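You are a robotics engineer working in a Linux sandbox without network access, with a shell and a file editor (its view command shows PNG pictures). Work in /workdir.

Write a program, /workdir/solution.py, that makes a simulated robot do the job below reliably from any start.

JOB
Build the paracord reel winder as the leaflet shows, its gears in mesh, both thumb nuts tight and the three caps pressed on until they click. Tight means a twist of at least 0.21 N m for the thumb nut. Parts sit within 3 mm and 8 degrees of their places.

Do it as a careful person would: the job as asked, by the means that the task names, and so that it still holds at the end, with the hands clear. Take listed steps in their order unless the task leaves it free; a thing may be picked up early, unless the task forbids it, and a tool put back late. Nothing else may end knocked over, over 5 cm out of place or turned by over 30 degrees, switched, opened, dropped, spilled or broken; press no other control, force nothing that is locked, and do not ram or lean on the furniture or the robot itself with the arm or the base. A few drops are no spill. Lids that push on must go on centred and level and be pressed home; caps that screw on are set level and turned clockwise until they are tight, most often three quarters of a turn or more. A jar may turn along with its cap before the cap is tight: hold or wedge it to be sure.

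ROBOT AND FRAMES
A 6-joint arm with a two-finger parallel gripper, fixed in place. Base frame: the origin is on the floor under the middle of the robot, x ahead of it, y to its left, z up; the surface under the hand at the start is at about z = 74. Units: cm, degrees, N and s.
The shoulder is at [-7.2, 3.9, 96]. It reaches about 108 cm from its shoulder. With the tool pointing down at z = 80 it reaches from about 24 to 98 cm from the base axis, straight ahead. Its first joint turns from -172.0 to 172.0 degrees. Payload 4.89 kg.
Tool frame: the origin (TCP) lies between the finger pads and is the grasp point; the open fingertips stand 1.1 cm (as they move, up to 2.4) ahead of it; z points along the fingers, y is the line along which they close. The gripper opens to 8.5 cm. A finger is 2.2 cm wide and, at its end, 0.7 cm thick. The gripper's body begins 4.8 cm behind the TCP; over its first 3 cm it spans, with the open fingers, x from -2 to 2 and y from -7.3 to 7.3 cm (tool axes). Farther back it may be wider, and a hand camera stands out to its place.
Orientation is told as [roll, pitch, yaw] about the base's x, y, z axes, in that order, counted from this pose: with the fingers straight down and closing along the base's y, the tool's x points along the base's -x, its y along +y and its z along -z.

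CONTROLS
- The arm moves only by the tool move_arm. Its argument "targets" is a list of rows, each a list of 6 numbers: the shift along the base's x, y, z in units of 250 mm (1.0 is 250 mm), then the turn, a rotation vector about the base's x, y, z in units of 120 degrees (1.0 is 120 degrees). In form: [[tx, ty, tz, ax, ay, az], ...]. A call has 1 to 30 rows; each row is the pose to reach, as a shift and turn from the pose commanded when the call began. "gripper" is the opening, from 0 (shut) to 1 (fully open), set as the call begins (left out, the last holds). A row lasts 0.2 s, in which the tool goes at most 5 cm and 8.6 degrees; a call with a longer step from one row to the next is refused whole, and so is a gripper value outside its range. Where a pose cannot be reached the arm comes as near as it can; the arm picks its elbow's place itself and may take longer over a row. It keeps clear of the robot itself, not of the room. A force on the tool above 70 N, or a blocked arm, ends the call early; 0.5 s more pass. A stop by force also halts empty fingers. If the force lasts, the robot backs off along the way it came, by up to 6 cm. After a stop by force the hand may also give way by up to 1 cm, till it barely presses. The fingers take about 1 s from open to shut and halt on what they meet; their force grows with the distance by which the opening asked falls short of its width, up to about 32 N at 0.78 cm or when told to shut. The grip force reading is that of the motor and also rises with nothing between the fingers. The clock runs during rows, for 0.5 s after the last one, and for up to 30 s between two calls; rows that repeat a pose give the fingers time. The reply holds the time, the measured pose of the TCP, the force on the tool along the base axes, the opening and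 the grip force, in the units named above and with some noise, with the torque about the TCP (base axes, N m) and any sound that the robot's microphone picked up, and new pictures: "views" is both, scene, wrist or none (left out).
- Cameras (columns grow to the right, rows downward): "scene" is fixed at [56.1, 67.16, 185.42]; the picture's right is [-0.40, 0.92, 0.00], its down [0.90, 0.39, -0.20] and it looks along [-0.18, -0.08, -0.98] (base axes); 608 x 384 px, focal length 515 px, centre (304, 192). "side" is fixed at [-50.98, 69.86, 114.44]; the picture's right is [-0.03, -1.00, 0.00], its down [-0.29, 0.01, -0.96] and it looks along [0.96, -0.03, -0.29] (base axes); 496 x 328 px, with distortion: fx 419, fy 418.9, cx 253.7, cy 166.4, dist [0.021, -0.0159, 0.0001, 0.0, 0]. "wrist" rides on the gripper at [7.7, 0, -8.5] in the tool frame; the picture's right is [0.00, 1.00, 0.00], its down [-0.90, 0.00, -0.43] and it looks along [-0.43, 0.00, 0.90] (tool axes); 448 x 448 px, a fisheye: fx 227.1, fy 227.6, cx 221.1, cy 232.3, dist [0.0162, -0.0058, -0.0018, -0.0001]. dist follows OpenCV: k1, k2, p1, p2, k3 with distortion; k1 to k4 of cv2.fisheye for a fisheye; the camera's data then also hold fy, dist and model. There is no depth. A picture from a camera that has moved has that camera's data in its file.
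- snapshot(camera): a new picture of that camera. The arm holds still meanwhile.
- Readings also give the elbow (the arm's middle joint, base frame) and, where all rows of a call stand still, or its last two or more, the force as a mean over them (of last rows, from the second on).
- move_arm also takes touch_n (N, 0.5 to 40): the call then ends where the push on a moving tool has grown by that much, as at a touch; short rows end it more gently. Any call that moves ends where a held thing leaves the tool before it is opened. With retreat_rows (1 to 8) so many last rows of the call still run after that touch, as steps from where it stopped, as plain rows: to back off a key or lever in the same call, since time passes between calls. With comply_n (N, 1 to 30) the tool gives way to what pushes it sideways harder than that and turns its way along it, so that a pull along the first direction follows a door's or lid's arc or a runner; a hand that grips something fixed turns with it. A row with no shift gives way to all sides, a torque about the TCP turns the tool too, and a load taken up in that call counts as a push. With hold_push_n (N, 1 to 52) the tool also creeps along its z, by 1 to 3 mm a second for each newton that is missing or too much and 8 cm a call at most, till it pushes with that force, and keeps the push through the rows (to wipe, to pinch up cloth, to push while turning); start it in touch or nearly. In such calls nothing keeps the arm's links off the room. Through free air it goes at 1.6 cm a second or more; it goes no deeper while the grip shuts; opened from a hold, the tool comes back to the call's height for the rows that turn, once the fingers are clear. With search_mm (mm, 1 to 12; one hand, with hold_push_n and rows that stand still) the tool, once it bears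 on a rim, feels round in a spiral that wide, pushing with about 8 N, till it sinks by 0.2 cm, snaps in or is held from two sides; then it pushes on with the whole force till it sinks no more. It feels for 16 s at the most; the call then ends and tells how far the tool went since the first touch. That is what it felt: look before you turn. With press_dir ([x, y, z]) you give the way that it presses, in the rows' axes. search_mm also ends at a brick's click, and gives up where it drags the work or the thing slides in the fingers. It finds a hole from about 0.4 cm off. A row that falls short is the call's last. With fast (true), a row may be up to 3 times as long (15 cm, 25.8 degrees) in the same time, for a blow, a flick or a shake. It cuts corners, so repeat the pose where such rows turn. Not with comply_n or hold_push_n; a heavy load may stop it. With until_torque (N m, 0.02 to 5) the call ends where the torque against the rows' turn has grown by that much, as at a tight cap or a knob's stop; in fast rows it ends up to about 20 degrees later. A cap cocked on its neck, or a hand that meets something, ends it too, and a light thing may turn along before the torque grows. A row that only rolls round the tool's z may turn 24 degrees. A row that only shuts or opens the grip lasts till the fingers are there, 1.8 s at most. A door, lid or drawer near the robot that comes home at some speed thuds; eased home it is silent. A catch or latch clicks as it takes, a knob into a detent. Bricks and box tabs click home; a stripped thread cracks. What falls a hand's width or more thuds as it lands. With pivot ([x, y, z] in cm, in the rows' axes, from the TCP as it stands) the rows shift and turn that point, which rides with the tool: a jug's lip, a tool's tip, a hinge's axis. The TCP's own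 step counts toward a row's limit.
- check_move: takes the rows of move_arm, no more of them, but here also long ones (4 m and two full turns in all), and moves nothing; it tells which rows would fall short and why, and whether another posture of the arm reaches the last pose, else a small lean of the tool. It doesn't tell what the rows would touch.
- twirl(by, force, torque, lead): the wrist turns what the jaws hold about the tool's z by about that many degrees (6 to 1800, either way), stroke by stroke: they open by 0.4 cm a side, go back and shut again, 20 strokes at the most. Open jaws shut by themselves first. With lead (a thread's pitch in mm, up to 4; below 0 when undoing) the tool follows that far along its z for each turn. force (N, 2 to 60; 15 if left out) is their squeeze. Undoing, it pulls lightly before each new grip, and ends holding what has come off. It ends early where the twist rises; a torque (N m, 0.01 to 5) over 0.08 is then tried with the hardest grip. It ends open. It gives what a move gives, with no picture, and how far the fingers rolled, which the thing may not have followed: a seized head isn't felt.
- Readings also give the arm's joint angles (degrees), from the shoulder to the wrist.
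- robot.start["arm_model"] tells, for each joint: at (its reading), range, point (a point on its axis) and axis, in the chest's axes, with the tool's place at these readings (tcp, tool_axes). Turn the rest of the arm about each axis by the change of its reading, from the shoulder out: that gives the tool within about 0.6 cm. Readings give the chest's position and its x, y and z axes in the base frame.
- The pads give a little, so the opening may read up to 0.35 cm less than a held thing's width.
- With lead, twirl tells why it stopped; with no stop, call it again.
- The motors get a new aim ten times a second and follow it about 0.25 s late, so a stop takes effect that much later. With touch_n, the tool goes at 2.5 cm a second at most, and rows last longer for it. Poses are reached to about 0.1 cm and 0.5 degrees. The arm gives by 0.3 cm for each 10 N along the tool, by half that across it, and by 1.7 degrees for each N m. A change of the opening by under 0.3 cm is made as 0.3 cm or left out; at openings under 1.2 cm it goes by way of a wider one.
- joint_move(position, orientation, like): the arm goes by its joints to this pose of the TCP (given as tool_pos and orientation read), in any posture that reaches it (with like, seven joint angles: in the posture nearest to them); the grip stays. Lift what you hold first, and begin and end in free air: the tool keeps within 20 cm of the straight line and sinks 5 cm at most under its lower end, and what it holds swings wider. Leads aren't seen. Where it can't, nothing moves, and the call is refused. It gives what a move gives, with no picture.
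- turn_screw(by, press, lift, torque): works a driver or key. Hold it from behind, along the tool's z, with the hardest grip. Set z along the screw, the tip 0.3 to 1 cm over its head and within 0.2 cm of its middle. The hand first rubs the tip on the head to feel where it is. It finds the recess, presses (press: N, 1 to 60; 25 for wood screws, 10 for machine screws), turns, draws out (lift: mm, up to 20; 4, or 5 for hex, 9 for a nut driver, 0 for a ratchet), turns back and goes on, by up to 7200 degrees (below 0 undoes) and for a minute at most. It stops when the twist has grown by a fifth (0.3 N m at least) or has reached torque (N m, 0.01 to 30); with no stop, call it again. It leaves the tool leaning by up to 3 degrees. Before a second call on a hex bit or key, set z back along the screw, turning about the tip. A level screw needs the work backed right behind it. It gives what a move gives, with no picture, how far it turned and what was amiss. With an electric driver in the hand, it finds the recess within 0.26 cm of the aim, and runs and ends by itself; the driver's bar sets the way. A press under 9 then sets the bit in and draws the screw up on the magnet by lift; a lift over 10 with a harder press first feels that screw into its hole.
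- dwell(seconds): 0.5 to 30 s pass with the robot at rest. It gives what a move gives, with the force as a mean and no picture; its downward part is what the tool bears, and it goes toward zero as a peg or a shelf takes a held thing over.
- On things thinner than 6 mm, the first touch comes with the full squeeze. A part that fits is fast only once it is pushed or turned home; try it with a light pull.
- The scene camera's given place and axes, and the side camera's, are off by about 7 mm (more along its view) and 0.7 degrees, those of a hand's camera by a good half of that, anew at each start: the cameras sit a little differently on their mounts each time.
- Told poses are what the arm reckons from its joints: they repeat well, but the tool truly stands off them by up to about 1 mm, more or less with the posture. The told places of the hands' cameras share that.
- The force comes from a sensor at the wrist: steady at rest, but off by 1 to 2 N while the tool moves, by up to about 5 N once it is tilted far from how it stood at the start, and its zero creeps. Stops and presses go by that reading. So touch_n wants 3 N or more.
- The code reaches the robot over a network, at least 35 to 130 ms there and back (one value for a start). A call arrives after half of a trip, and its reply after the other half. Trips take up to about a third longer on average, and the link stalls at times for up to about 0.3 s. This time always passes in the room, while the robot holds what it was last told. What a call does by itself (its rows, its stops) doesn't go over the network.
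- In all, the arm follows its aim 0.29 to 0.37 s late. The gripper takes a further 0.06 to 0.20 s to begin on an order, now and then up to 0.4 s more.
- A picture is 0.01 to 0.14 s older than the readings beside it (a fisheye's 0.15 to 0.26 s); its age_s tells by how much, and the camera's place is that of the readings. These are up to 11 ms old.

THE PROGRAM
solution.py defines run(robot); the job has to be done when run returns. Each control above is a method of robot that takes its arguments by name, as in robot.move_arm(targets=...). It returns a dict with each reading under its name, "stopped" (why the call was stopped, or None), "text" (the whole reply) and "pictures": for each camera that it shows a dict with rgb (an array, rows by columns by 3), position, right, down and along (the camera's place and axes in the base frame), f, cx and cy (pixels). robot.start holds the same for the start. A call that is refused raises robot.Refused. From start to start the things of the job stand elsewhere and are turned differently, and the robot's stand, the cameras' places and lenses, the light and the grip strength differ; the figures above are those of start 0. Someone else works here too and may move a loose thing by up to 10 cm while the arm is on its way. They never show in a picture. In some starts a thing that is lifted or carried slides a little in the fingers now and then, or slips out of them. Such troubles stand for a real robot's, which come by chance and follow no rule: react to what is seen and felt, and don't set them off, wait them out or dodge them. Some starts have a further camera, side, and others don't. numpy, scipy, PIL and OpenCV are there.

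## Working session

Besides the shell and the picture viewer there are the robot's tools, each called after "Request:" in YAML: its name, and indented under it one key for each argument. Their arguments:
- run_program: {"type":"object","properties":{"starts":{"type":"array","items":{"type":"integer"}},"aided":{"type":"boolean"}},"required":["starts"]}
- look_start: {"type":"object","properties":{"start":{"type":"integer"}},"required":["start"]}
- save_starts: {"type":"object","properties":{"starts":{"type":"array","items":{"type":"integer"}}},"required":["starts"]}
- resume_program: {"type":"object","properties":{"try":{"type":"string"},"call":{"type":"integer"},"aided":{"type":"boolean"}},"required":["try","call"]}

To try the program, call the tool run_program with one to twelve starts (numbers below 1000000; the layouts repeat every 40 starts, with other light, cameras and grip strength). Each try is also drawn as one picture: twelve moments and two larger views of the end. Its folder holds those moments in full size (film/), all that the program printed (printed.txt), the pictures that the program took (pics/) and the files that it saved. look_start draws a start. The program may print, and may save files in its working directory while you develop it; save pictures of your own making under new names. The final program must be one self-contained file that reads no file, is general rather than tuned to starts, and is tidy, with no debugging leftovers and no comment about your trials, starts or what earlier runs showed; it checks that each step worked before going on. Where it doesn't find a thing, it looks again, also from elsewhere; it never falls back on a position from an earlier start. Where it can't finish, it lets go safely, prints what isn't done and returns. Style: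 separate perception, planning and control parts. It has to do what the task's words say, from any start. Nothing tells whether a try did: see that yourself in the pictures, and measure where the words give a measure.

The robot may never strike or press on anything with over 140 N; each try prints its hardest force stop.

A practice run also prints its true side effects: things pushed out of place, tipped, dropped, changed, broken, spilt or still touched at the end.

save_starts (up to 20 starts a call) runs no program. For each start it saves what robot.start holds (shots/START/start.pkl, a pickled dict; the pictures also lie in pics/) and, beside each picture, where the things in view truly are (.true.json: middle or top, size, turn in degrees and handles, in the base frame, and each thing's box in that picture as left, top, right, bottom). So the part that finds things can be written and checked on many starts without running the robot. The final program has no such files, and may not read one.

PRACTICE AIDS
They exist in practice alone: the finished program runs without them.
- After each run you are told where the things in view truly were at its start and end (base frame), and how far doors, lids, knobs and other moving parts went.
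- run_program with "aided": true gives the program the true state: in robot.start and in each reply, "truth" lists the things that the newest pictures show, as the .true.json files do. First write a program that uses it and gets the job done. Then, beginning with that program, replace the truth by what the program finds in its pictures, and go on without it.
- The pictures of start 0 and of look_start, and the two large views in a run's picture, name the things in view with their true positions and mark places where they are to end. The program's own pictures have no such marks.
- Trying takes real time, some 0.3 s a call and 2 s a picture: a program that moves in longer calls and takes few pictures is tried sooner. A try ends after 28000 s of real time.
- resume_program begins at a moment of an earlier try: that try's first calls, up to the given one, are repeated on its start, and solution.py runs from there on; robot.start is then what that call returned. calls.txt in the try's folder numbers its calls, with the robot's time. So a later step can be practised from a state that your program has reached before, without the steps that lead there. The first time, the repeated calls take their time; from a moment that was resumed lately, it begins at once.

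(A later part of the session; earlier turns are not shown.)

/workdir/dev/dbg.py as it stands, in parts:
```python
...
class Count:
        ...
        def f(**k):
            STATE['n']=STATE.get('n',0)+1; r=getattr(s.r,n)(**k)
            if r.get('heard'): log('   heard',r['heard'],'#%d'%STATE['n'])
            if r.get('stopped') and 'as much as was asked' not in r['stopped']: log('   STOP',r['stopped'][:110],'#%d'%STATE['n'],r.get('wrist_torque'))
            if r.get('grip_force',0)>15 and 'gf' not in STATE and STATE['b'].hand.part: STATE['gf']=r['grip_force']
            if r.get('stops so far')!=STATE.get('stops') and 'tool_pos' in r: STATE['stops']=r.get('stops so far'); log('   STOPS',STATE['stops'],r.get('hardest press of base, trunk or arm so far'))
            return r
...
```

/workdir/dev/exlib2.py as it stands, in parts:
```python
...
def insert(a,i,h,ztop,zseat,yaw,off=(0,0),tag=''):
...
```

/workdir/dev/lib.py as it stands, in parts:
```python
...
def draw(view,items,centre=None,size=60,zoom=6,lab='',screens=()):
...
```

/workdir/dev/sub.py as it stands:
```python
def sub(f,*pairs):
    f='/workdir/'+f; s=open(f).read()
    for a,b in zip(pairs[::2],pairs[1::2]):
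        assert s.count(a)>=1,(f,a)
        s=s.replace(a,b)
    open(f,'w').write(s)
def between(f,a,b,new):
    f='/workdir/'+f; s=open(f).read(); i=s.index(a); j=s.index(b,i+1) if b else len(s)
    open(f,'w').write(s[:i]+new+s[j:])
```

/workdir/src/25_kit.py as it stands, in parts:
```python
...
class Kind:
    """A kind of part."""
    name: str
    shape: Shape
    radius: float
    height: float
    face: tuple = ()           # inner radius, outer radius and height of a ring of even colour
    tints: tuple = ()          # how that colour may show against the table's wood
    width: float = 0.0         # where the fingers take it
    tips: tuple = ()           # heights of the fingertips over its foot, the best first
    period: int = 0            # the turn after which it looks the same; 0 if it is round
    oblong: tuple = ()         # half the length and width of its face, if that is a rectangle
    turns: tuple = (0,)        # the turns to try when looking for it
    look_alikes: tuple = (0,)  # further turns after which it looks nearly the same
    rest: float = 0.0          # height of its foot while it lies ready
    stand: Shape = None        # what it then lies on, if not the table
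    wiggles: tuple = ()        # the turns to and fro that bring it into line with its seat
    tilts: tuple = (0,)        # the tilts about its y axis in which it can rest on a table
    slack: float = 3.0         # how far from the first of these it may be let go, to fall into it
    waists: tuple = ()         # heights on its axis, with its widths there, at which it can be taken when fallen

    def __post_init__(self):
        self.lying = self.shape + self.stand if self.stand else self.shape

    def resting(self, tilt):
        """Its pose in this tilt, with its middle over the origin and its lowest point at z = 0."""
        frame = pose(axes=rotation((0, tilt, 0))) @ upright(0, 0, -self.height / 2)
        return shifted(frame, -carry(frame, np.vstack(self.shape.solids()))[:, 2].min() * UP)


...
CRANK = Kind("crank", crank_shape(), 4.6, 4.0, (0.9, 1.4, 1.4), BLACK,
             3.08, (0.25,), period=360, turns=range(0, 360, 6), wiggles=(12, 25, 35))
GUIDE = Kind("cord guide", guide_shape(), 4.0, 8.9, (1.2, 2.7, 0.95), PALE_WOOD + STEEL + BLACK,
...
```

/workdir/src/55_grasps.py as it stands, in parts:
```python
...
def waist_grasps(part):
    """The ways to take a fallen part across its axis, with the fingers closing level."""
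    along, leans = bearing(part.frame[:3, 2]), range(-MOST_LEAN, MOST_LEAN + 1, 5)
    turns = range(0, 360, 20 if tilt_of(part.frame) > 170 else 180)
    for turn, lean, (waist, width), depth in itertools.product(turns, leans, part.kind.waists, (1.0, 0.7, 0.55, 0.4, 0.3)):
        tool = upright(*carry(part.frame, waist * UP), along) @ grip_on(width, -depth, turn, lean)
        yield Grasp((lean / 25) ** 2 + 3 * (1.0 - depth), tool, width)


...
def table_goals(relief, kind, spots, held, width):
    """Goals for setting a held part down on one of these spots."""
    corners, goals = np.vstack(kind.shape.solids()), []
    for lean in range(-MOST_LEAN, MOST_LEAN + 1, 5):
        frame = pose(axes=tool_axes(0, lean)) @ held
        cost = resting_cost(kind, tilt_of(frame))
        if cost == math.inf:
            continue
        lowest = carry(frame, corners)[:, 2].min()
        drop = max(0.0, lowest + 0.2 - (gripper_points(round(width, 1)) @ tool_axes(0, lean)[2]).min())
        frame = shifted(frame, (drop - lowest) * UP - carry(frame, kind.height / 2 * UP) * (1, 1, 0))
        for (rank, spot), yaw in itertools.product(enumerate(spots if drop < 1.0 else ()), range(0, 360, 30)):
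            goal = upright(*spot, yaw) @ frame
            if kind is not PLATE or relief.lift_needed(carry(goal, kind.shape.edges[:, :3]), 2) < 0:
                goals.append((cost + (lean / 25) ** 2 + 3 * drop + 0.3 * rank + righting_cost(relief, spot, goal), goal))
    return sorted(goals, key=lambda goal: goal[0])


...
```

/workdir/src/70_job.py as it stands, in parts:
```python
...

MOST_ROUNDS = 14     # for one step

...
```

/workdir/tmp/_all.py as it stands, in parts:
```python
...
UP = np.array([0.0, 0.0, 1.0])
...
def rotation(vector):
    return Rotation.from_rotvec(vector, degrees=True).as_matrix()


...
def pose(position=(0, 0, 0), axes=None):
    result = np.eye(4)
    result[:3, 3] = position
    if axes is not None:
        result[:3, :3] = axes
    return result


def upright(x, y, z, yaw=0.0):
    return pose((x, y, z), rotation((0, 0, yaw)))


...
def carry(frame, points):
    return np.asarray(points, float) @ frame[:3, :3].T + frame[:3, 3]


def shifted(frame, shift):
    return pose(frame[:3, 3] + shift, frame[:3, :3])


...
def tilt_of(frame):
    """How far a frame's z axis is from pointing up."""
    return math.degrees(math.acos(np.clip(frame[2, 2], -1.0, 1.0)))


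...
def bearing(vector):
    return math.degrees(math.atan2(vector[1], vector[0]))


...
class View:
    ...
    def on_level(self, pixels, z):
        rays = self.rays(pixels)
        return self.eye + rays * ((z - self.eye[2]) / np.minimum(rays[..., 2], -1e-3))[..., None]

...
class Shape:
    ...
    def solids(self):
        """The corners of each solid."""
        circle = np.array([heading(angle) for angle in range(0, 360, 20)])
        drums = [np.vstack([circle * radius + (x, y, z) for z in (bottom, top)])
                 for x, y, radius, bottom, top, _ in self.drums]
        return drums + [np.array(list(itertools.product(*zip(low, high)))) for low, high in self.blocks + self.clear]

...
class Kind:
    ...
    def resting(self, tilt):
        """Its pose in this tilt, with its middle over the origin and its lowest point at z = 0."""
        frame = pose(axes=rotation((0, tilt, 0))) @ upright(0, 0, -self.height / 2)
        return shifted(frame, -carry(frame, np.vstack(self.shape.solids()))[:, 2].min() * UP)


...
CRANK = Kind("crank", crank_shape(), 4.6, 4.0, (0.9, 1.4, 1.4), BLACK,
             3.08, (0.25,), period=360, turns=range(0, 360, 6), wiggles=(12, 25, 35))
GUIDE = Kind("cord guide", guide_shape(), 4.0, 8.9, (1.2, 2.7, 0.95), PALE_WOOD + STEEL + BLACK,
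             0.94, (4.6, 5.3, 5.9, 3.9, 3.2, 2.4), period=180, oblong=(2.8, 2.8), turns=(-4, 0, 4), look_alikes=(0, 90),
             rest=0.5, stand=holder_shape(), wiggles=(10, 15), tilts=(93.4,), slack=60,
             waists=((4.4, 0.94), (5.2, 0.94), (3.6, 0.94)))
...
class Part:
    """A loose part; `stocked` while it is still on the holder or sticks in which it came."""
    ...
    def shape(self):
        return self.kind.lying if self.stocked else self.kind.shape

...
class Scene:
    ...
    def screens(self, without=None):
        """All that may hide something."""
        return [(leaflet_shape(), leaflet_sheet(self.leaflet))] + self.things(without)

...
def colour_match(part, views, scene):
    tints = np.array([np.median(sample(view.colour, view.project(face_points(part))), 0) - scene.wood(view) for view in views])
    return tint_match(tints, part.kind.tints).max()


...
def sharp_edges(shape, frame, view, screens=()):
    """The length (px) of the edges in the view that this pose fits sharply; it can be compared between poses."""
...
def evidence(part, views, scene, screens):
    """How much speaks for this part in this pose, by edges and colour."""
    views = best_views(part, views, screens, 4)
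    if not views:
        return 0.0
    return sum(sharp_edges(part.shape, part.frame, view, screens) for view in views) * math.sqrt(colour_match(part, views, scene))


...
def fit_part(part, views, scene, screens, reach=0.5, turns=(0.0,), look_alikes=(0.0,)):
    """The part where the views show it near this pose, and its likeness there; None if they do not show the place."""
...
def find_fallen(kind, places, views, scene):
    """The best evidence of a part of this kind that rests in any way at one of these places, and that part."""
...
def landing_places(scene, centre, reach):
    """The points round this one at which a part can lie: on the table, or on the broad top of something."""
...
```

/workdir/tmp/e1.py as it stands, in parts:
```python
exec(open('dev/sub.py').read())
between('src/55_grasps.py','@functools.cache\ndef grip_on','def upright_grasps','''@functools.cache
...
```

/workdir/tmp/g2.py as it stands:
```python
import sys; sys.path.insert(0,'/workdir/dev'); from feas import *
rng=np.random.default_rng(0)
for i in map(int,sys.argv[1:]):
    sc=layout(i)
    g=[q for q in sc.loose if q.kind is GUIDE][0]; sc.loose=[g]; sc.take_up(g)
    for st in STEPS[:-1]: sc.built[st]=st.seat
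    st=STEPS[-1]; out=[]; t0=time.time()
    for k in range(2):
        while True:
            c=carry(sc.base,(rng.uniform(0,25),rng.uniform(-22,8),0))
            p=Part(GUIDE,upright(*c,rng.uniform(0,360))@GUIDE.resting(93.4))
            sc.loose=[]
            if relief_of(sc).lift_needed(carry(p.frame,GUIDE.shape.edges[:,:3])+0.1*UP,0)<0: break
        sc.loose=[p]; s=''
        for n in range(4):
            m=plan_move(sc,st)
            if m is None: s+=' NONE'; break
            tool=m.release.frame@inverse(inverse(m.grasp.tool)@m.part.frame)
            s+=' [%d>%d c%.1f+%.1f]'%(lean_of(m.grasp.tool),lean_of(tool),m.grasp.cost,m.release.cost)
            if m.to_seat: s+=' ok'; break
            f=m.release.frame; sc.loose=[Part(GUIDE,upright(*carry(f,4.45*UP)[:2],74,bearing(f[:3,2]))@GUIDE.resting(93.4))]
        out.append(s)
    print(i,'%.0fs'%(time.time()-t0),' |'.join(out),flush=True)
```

```bash
cd /workdir && export OMP_NUM_THREADS=1; sed -i "s/if m is None: s+=' NONE'; break/if m is None: s+=' NONE%s %.0f r%.0f'%(carry(inverse(sc.base),p.middle),wrap(bearing(p.frame[:3,2])-yaw_of(sc.base)),gap(p.middle,SHOULDER)); break/" tmp/g2.py; timeout 500 python3 tmp/g2.py 16 0 1 2 3 4 5 | grep NONE; ls runs | tail -12; grep -n "guide" runs/024_start16*/log.txt | cut -c1-200 | head -40
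```

```text
5 2s  [-55>38 c7.0+5.6] ok | NONE[4.988 6.263 0.59 ] -175 r85
023_start41
023_start43
023_start48
023_start50
024_start10
024_start13
024_start14
024_start16
024_start4
024_start6
024_start8
024_start9
229:   plan_move  -> (cord guide[77.35 38.87 74.46]/111.7,G[c2.5 lean20 yaw7 o2.9],R[c5.0 [46.79 35.55 74.44]/110.8/t45],False)  (43s)
236:   find_fallen  -> (17.59,cord guide[46.69 36.08 74.86]/-3.3/t93)  
237:   find_fallen  -> (89.84,cord guide[55.28 35.71 74.86]/178.8/t93)  
238:   recognise  -> (89.84,cord guide[55.28 35.71 74.86]/178.8/t93) t1020 #399 F0.0 w8.50  (21s)
239:   search (cord guide[46.83 35.52 74.39]/110.8/t45,cap@3.0) -> cord guide[55.28 35.71 74.86]/178.8/t93 t1020 #399 F0.0 w8.50  (22s)
255:   plan_move  -> (cord guide[55.28 35.71 74.86]/178.8/t93,G[c1.2 lean0 yaw-1 o2.9],R[c1.0 [53.75 37.75 75.5 ]/-150.0/t98],False)  
257:   plan_move  -> (cord guide[55.44 35.28 74.86]/176.2/t93,G[c1.2 lean0 yaw-4 o2.9],R[c1.0 [53.75 37.75 75.5 ]/-150.0/t98],False)  
264:   find_fallen  -> (20.53,cord guide[46.43 32.95 74.86]/33.7/t93)  
265:   find_fallen  -> (87.27,cord guide[53.63 37.82 74.86]/-149.8/t93)  
266:   recognise  -> (87.27,cord guide[53.63 37.82 74.86]/-149.8/t93) t1122 #437 F0.0 w8.50  
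267:   search (cord guide[53.78 37.72 75.51]/-150.5/t98,cord guide@13.4) -> cord guide[53.63 37.82 74.86]/-149.8/t93 t1122 #437 F0.0 w8.50  
268:   plan_move  -> (cord guide[53.63 37.82 74.86]/-149.8/t93,G[c1.2 lean0 yaw30 o2.9],R[c0.9 [53.75 37.75 75.5 ]/-150.0/t98],False)  
275:   find_fallen  -> (15.56,cord guide[53.59 37.88 74.86]/-147.9/t93)  
276:   find_fallen  -> (97.99,cord guide[46.1  33.33 74.86]/30.2/t93)  
277:   recognise  -> (97.99,cord guide[46.1  33.33 74.86]/30.2/t93) t1179 #458 F0.0 w8.50  
278:   search (cord guide[53.73 37.73 75.53]/-149.8/t98,cord guide@13.4) -> cord guide[46.1  33.33 74.86]/30.2/t93 t1179 #458 F0.0 w8.50  
279:   plan_move  -> (cord guide[46.1  33.33 74.86]/30.2/t93,G[c1.2 lean0 yaw30 o2.9],R[c2.0 [52.13 39.36 75.5 ]/-120.0/t98],False)  
286:   find_fallen  -> (23.82,cord guide[52.26 38.76 74.86]/-122.2/t93)  
287:   find_fallen  -> (100.20,cord guide[52.15 39.34 74.86]/-119.3/t93)  
288:   recognise  -> (100.20,cord guide[52.15 39.34 74.86]/-119.3/t93) t1238 #478 F0.0 w8.47  
289:   search (cord guide[52.16 39.35 75.48]/-119.9/t98,cord guide@13.4) -> cord guide[52.15 39.34 74.86]/-119.3/t93 t1238 #478 F0.0 w8.47  
290:   plan_move  -> (cord guide[52.15 39.34 74.86]/-119.3/t93,G[c1.2 lean0 yaw61 o2.9],R[c1.0 [53.75 37.75 75.5 ]/-150.0/t98],False)  
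297:   find_fallen  -> (17.25,cord guide[53.57 37.97 74.86]/-147.2/t93)  
298:   find_fallen  -> (92.96,cord guide[53.64 37.87 74.86]/-147.2/t93)  
299:   recognise  -> (92.96,cord guide[53.64 37.87 74.86]/-147.2/t93) t1294 #499 F0.0 w8.50  
300:   search (cord guide[53.83 37.77 75.5 ]/-149.9/t98,cord guide@13.4) -> cord guide[53.64 37.87 74.86]/-147.2/t93 t1294 #499 F0.0 w8.50  
301:   plan_move  -> (cord guide[53.64 37.87 74.86]/-147.2/t93,G[c1.2 lean0 yaw33 o2.9],R[c0.9 [53.75 37.75 75.5 ]/-150.0/t98],False)  
308:   find_fallen  -> (20.27,cord guide[53.6  38.   74.86]/-148.0/t93)  
309:   find_fallen  -> (78.28,cord guide[53.56 38.1  74.86]/-146.1/t93)  
310:   recognise  -> (78.28,cord guide[53.56 38.1  74.86]/-146.1/t93) t1353 #520 F0.0 w8.50  
311:   search (cord guide[53.74 37.73 75.47]/-149.9/t98,cord guide@13.4) -> cord guide[53.56 38.1  74.86]/-146.1/t93 t1353 #520 F0.0 w8.50  
312:   plan_move  -> (cord guide[53.56 38.1  74.86]/-146.1/t93,G[c1.2 lean0 yaw34 o2.9],R[c0.9 [53.75 37.75 75.5 ]/-150.0/t98],False)  
319:   find_fallen  -> (22.60,cord guide[46.38 33.08 74.86]/32.6/t93)  
320:   find_fallen  -> (88.37,cord guide[53.49 37.99 74.86]/-145.3/t93)  
321:   recognise  -> (88.37,cord guide[53.49 37.99 74.86]/-145.3/t93) t1410 #541 F0.0 w8.50  
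322:   search (cord guide[53.77 37.8  75.5 ]/-149.9/t98,cord guide@13.4) -> cord guide[53.49 37.99 74.86]/-145.3/t93 t1410 #541 F0.0 w8.50  
323:   plan_move  -> (cord guide[53.49 37.99 74.86]/-145.3/t93,G[c1.2 lean0 yaw35 o2.9],R[c0.9 [53.75 37.75 75.5 ]/-150.0/t98],False)  
330:   find_fallen  -> (17.22,cord guide[53.46 38.29 74.86]/-147.2/t93)  
331:   find_fallen  -> (92.78,cord guide[53.55 38.02 74.86]/-150.0/t93)  
332:   recognise  -> (92.78,cord guide[53.55 38.02 74.86]/-150.0/t93) t1469 #562 F0.0 w8.50  
```

```bash
cd /workdir && export OMP_NUM_THREADS=1; cat > tmp/g3.py <<'E'
import sys; sys.path.insert(0,'/workdir/dev'); from lib import *
R=RUN('024_start16')
sel=[(r,v,s) for r,v,s in R if 450<r['n']<=458]
print([(r['n'],r['caller']) for r,_,_ in sel])
views=[v for r,v,s in sel][-4:]; sc=sel[-1][2]
ims=[]
for fr in (upright(53.63,37.82,0,-149.8),upright(46.1,33.33,0,30.2)):
    rest=GUIDE.resting(93.4); f=fr@rest; f=shifted(f,fr[:3,3]-f[:3,3]*(1,1,0)+74*UP); p=Part(GUIDE,f)
    p,_=fit_part(p,views,sc,sc.screens(),0.3,(-2,0,2))
    print(p.position,evidence(p,views,sc,sc.screens()),[sharp_edges(p.shape,p.frame,v) for v in views],colour_match(p,views,sc))
    ims+=[draw(v,[(p.shape,p.frame)],p.middle,60,3) for v in views]
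cv2.imwrite('tmp/o.png',np.vstack([np.hstack(ims[:4]),np.hstack(ims[4:])]))
print(find_fallen(GUIDE,landing_places(sc,p.middle,2.0),views,sc)[0])
E
python3 tmp/g3.py
```

```text
[(451, 'look_at'), (453, 'look_at'), (455, 'look_at'), (458, 'look_at')]
[53.637 37.972 74.854] 84.82741628735032 [np.float64(19.65593595956021), np.float64(26.39370769828914), np.float64(21.86188761029626), np.float64(20.04906949463804)] 0.9300281731420992
[46.109 33.319 74.854] 98.77783113003298 [np.float64(23.416674424784176), np.float64(37.64154718657161), np.float64(24.689966323308177), np.float64(19.557530039194027)] 0.8798630204370955
99.073469709047
```

View /workdir/tmp/o.png

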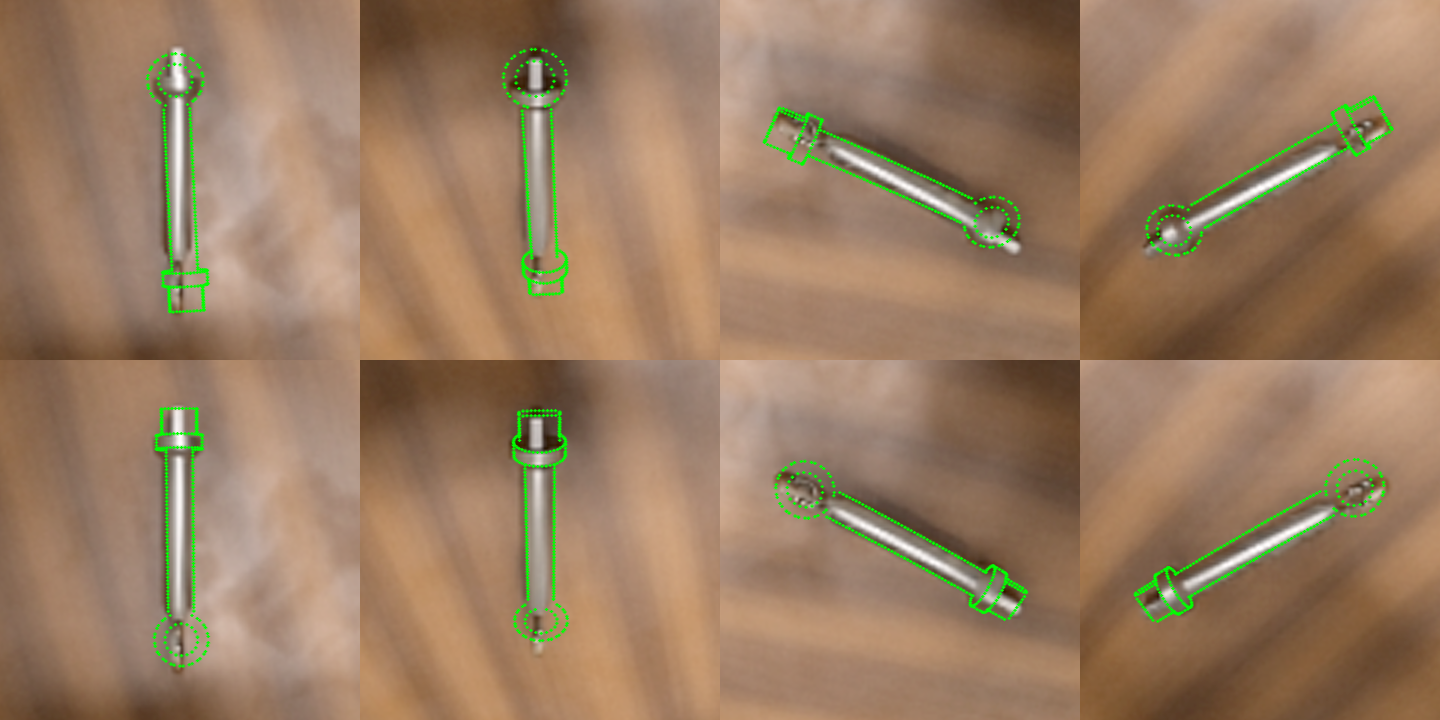

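```bash
cd /workdir && export OMP_NUM_THREADS=1; grep -n "tilts\|resting(\|waists" src/*.py dev/*.py | cut -c1-170; python3 - <<'E'
import sys; sys.path.insert(0,'/workdir/dev'); from lib import *
for s in (79,101,-79,-101):
    f=pose(axes=rotation((0,90,0)))@upright(0,0,0,s)
    print(s,[round(carry(f,c)[:,2].min(),2) for c in CRANK.shape.solids()])
E
```

```text
src/25_kit.py:110:    tilts: tuple = (0,)        # the tilts about its y axis in which it can rest on a table
src/25_kit.py:112:    waists: tuple = ()         # heights on its axis, with its widths there, at which it can be taken when fallen
src/25_kit.py:117:    def resting(self, tilt):
src/25_kit.py:129:            tilts=(0, 90), waists=((0.45, 1.8),), slack=40)
src/25_kit.py:131:              tilts=(0, 90), waists=((1.9, 1.8), (2.6, 1.8)), slack=6)
src/25_kit.py:133:           tilts=(0, 90, 180), waists=((0.95, 2.78),), slack=15)
src/25_kit.py:135:           tilts=(0, 90, 180), waists=((0.6, 2.36),), slack=30)
src/25_kit.py:138:                  wiggles=(12, 20), tilts=(0, 109), waists=((2.6, 2.07),), slack=30)
src/25_kit.py:141:                   wiggles=(12, 20, 20), tilts=(0, 144, 180), waists=((0.5, 5.9),), slack=55)
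src/25_kit.py:144:                  wiggles=(12, 20, 20), tilts=(0, 124), waists=((2.8, 2.07),), slack=40)
src/25_kit.py:150:            wiggles=(12, 25, 35), tilts=(0, 90), waists=((3.9, 6.2),), slack=25)
src/25_kit.py:155:             rest=0.5, stand=holder_shape(), wiggles=(10, 15), tilts=(93.4,), slack=60,
src/25_kit.py:156:             waists=((4.4, 0.94), (5.2, 0.94), (3.6, 0.94)))
src/35_parts.py:290:    for tilt in kind.tilts:
src/35_parts.py:291:        rest = kind.resting(tilt)
src/55_grasps.py:56:    for turn, lean, (waist, width), depth in itertools.product(turns, leans, part.kind.waists, (1.0, 0.7, 0.55, 0.4, 0.3)):
src/55_grasps.py:139:    costs = [abs(tilt - rest) / 12 + (rest / 9 if rank else 0.0) for rank, rest in enumerate(kind.tilts)
79 [np.float64(-1.53), np.float64(-0.09), np.float64(0.17), np.float64(-0.55)]
101 [np.float64(-1.53), np.float64(-1.53), np.float64(-1.27), np.float64(-1.59)]
-79 [np.float64(-1.53), np.float64(-0.09), np.float64(0.17), np.float64(-0.55)]
-101 [np.float64(-1.53), np.float64(-1.53), np.float64(-1.27), np.float64(-1.59)]
```

```bash
cd /workdir && export OMP_NUM_THREADS=1; cat > tmp/e2.py <<'E'
exec(open('dev/sub.py').read())
sub('src/25_kit.py',
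'''    slack: float = 3.0 ''','''    spins: tuple = ()          # its turns about its own axis in these tilts, where they matter
    slack: float = 3.0 ''',
'''    waists: tuple = ()         # heights on its axis, with its widths there, at which it can be taken when fallen
''','''    waists: tuple = ()         # (x, z, width) of the places at which it can be taken when fallen
''',
'''    def resting(self, tilt):
        """Its pose in this tilt, with its middle over the origin and its lowest point at z = 0."""
        frame = pose(axes=rotation((0, tilt, 0))) @ upright(0, 0, -self.height / 2)
        return shifted(frame, -carry(frame, np.vstack(self.shape.solids()))[:, 2].min() * UP)
''','''    def rests(self):
        """The poses in which it can rest, with its middle over the origin and its lowest point at z = 0."""
        for tilt, spin in itertools.zip_longest(self.tilts, self.spins, fillvalue=0):
            frame = pose(axes=rotation((0, tilt, 0))) @ upright(0, 0, -self.height / 2, spin)
            yield tilt, shifted(frame, -carry(frame, np.vstack(self.shape.solids()))[:, 2].min() * UP)
''',
'waists=((0.45, 1.8),)','waists=((0, 0.45, 1.8),)','waists=((1.9, 1.8), (2.6, 1.8))','waists=((0, 1.9, 1.8), (0, 2.6, 1.8))',
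'waists=((0.95, 2.78),)','waists=((0, 0.95, 2.78),)','waists=((0.6, 2.36),)','waists=((0, 0.6, 2.36),)','waists=((2.6, 2.07),)','waists=((0, 2.6, 2.07),)',
'waists=((0.5, 5.9),)','waists=((0, 0.5, 5.9),)','waists=((2.8, 2.07),)','waists=((0, 2.8, 2.07),)','waists=((3.9, 6.2),)','waists=((0, 3.9, 6.2),)',
'''turns=range(0, 360, 6), wiggles=(12, 25, 35))''','''turns=range(0, 360, 6), wiggles=(12, 25, 35),
             tilts=(0, 90, 90), spins=(0, 101, -101), waists=((-3.78, 2.8, 1.62), (-3.78, 3.2, 1.62)), slack=15)''',
'''tilts=(93.4,), slack=60,
             waists=((4.4, 0.94), (5.2, 0.94), (3.6, 0.94)))''','''tilts=(93.4, 88.4), spins=(0, 90), slack=60,
             waists=((0, 4.4, 0.94), (0, 5.2, 0.94), (0, 3.6, 0.94)))''')
sub('src/35_parts.py','''    for tilt in kind.tilts:
        rest = kind.resting(tilt)
''','''    for tilt, rest in kind.rests():
''')
sub('src/55_grasps.py','for turn, lean, (waist, width), depth in','for turn, lean, (x, z, width), depth in','carry(part.frame, waist * UP)','carry(part.frame, (x, 0, z))')
E
python3 tmp/e2.py; sed -i 's/GUIDE.resting(93.4)/list(GUIDE.rests())[REST][1]/; s/^rng=/REST=int(os.environ.get("REST",0)); rng=/' tmp/g2.py
cat > tmp/g3.py <<'E'
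import sys; sys.path.insert(0,'/workdir/dev'); from lib import *
R=RUN('024_start16')
ims=[]
for n in (399,437,458,478,499):
    sel=[(r,v,s) for r,v,s in R if n-12<r['n']<=n]
    views=[v for r,v,s in sel][-4:]; sc=sel[-1][2]
    c=views[0].on_level(views[0].centre,74)
    e,p=find_fallen(GUIDE,landing_places(sc,np.array([50,36,74.]),3.0),views,sc)
    print(n,e,p.position,tilt_of(p.frame),bearing(p.frame[:3,2]))
    if n in(399,478): ims+=[draw(v,[(p.shape,p.frame)],p.middle,60,3) for v in views]
cv2.imwrite('tmp/o.png',np.vstack([np.hstack(ims[:4]),np.hstack(ims[4:])]))
E
python3 tmp/g3.py; REST=1 timeout 500 python3 tmp/g2.py 16 0 1 2 3 4 5 6
```

```text
399 129.9084979974029 [46.725 35.659 74.761] 88.4 1.1091401882908754
437 111.15952791952166 [46.142 33.417 74.861] 93.4 30.700626715981215
458 114.23604337947731 [46.506 33.476 74.761] 88.4 31.37151390255835
478 141.79990810727767 [52.19  39.269 74.761] 88.4 -120.81243599055279
499 143.60325137338086 [53.74  37.607 74.761] 88.4 -150.80805161770087
16 28s  [0>-5 c0.9+0.1] [0>-5 c0.9+0.0] [0>-5 c0.9+0.0] [0>-5 c0.9+0.0] | [0>-5 c0.9+0.0] [0>-5 c0.9+0.0] [0>-5 c0.9+0.0] [0>-5 c0.9+0.0]
0 9s  [-5>0 c0.9+0.0] [-55>33 c6.2+6.3] ok | [0>-5 c0.9+0.1] [-55>33 c6.2+6.2] ok
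1 19s  [0>-5 c0.9+0.0] [0>-5 c0.9+0.0] [0>-5 c0.9+0.0] [0>-5 c0.9+0.0] | [0>5 c0.9+0.1] [0>-5 c0.9+0.0] [0>5 c0.9+0.0] [0>5 c0.9+0.0]
2 4s  [-55>33 c9.6+6.1] ok | [-55>33 c6.6+6.2] ok
3 22s  [0>5 c0.9+0.1] [0>-5 c0.9+0.0] [0>5 c0.9+0.0] [0>5 c0.9+0.0] | [-5>0 c0.9+0.1] [0>5 c0.9+0.0] [0>5 c0.9+0.0] [0>5 c0.9+0.0]
4 12s  [0>-5 c0.9+0.1] [-55>33 c6.6+6.1] ok | [4>0 c0.9+0.1] [-55>33 c6.6+6.1] ok
5 4s  [-55>33 c7.4+6.3] ok | NONE[4.988 6.263 0.878] -175 r85
6 9s  NONE[23.724 -8.199  0.878] 147 r93 | [0>5 c0.9+0.1] [-55>33 c6.2+6.2] ok
```

View /workdir/tmp/o.png

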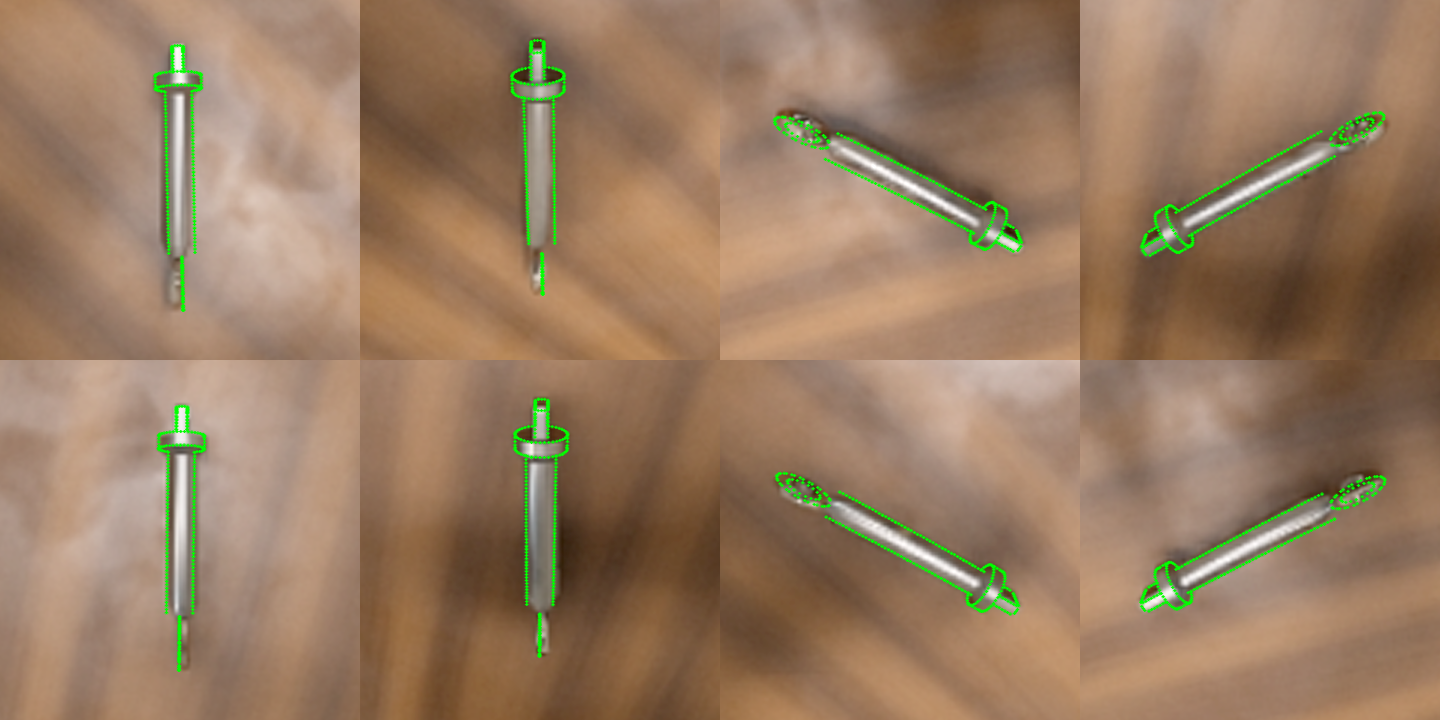

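```bash
cd /workdir && export OMP_NUM_THREADS=1; sed -i 's/waists=((0, 4.4, 0.94), (0, 5.2, 0.94), (0, 3.6, 0.94))/waists=tuple((0, z, 0.94) for z in (4.4, 5.2, 3.6, 6.0))/' src/25_kit.py; (REST=1 timeout 500 python3 tmp/g2.py 16 1 3 7 8 9 10 11 > tmp/g2a.txt &); cat > tmp/g3.py <<'E'
import sys; sys.path.insert(0,'/workdir/dev'); from lib import *
R=RUN('024_start16')
ims=[]
for n in (437,):
    sel=[(r,v,s) for r,v,s in R if n-12<r['n']<=n]
    views=[v for r,v,s in sel][-4:]; sc=sel[-1][2]
    for t,sp in (((93.4,),(0,)),((88.4,),(90,))):
        GUIDE.tilts,GUIDE.spins=t,sp
        e,p=find_fallen(GUIDE,landing_places(sc,np.array([50,36,74.]),2.0),views,sc)
        print(n,e,p.position,tilt_of(p.frame),bearing(p.frame[:3,2]))
        ims+=[draw(v,[(p.shape,p.frame)],p.middle,60,3) for v in views]
cv2.imwrite('tmp/o.png',np.vstack([np.hstack(ims[:4]),np.hstack(ims[4:])]))
E
python3 tmp/g3.py; sleep 45; cat tmp/g2a.txt
```

```text
437 111.15952791952166 [46.142 33.417 74.861] 93.4 30.700626715981215
437 127.59466968246129 [46.207 33.404 74.761] 88.4 30.842829307339436
16 9s  [-50>38 c4.9+6.6] ok | [0>-5 c0.9+0.0] [-50>38 c4.9+6.6] ok
1 9s  [-50>38 c4.9+6.8] ok | [5>0 c0.9+0.0] [-50>38 c4.9+6.6] ok
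3 7s  [-35>53 c3.3+8.0] ok | [-29>58 c6.6+8.7] ok
7 13s  [-29>58 c2.8+8.6] ok | [0>-5 c0.9+0.1] [-34>53 c2.9+8.2] ok
8 9s  [-35>53 c4.0+8.3] ok | [-29>58 c3.7+8.8] ok
9 6s  [-34>53 c3.3+8.2] ok | [-34>53 c3.4+8.1] ok
```

View /workdir/tmp/o.png

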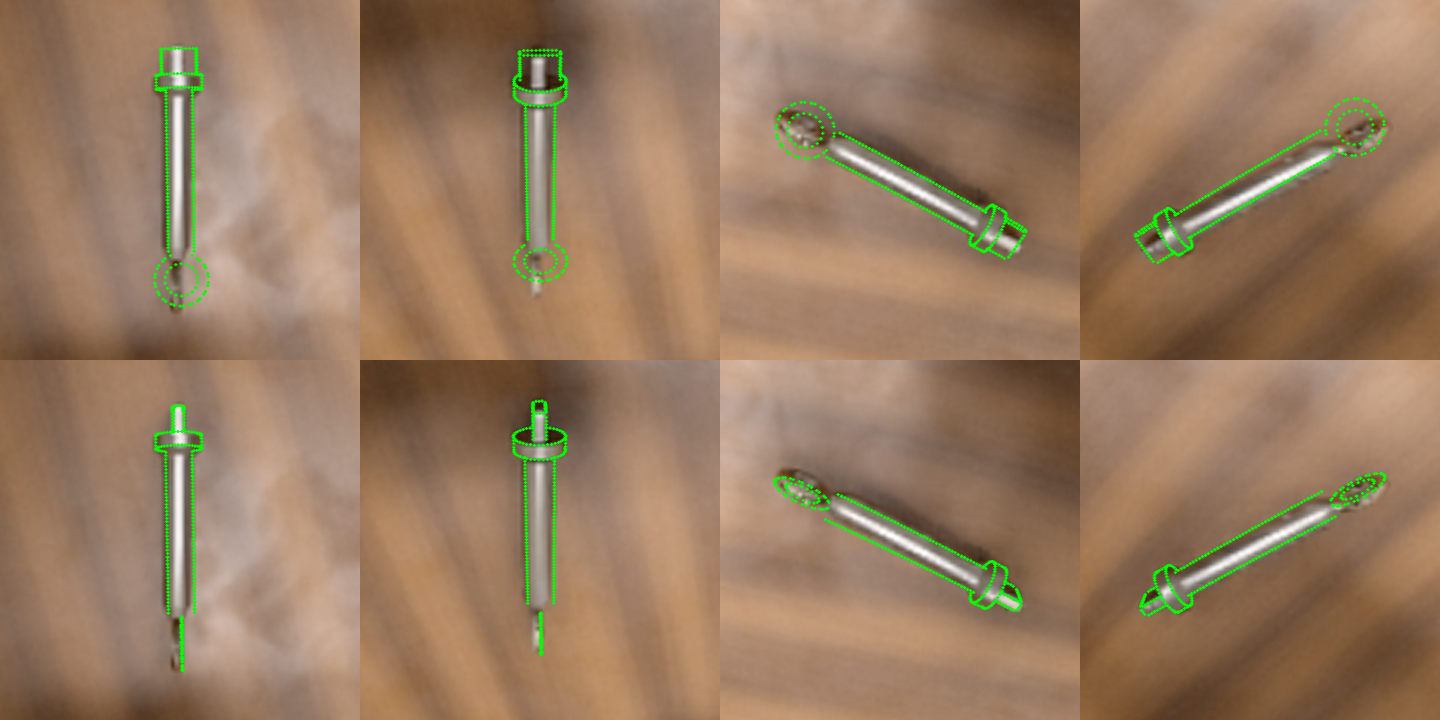

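```bash
cd /workdir && grep -h "plan_move.*cap.*False\|search.*cap" runs/024_start{4,6,8,9,10,13,14}*/log.txt | cut -c1-175; grep -n -B8 "search.*cap" runs/024_start14*/log.txt | cut -c1-170 | head -30; cat build.sh
```

```text
   search (cap[69.94 -7.15 79.51]/8.1,cap@3.0) -> cap[ 65.43 -15.61  75.45]/0.0/flip t1040 #404 F0.0 w8.50  
   plan_move  -> (cap[ 65.43 -15.61  75.45]/0.0/flip,G[c4.3 lean40 yaw20 o4.4],R[c16.2 [62.14 33.24 75.86]/30.0/t90],False)  
   search (cap[62.17 33.29 75.78]/30.2/t90,cap@3.0) -> cap[62.24 32.91 75.23]/-149.5/t90 t1116 #426 F0.0 w8.50  
   plan_move  -> (cap[62.24 32.91 75.23]/-149.5/t90,G[c3.2 lean35 yaw30 o4.4],R[c3.8 [63.83 -6.94 74.73]/-150.0/t30],False)  
   search (cap[63.85 -6.93 77.88]/-150.0/t30,cap@3.0) -> cap[69.8  -1.82 75.45]/0.0/flip t1175 #447 F0.0 w8.50  
   plan_move  -> (cap[69.8  -1.82 75.45]/0.0/flip,G[c4.3 lean40 yaw20 o4.4],R[c16.2 [62.14 33.24 75.86]/30.0/t90],False)  
   search (cap[62.17 33.22 75.83]/29.9/t90,cap@3.0) -> cap[59.5  31.45 75.45]/0.0/flip t1247 #468 F0.0 w8.50  
   plan_move  -> (cap[59.5  31.45 75.45]/0.0/flip,G[c4.3 lean40 yaw40 o4.4],R[c16.2 [62.14 33.24 75.86]/30.0/t90],False)  
   search (cap[62.08 33.23 75.82]/30.3/t90,cap@3.0) -> cap[62.2  33.03 75.23]/-149.0/t90 t1319 #489 F0.0 w8.47  
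   plan_move  -> (cap[62.2  33.03 75.23]/-149.0/t90,G[c3.2 lean35 yaw31 o4.4],R[c3.8 [63.83 -6.94 74.73]/-150.0/t30],False)  
   search (cap[63.84 -6.93 74.67]/-149.9/t30,cap@3.0) -> cap[63.69 -7.   74.05]/-0.0 t1380 #510 F0.0 w8.50  
   search (cap[64.47 24.07 79.94]/3.8,cap@-1.6) -> cap[64.42 24.15 80.06]/133.9 t994 #394 F0.0 w8.48  (25s)
218-   lower  -> None t939 #371 F3.2 w2.36  foot[-1.67 -0.01  6.12] 
219-   heard snap #372
220-   sink (0.80,16.00,0.10) -> True t941 #372 F16.3 w2.36  foot[-1.71  0.    5.89] 
221-   is_seated  -> False  
222-   find_on_pin  -> (69.93,cap[64.42 24.15 80.06]/133.9)  
223-   find_fallen  -> (1.53,cap[49.97 25.4  74.05]/0.0)  
224-   find_fallen  -> (1.01,cap[48.7  23.54 75.23]/134.2/t90)  
225-   recognise  -> (1.01,cap[48.7  23.54 75.23]/134.2/t90) t994 #394 F0.0 w8.48  
226:   search (cap[64.47 24.07 79.94]/3.8,cap@-1.6) -> cap[64.42 24.15 80.06]/133.9 t994 #394 F0.0 w8.48  (25s)
#!/bin/bash
# build.sh [extra files]: concatenates the sources (and a dev file) into solution.py
cd /workdir; python3 - "$@" <<'PY'
import sys,glob
fs=sorted(glob.glob('src/*.py'))+sys.argv[1:]
open('solution.py','w').write('\n\n\n'.join(open(f).read().strip('\n') for f in fs)+'\n')
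PY
python3 -c "import ast;ast.parse(open('/workdir/solution.py').read())"
```

```bash
cd /workdir && sed -i 's/MOST_ROUNDS = 14 /MOST_ROUNDS = 20 /' src/70_job.py && sed -i 's/+ 3 \* drop + 0.3 \* rank/+ 5 * drop + 0.3 * rank/' src/55_grasps.py && ./build.sh dev/dbg.py
```

```text
(no output)
```

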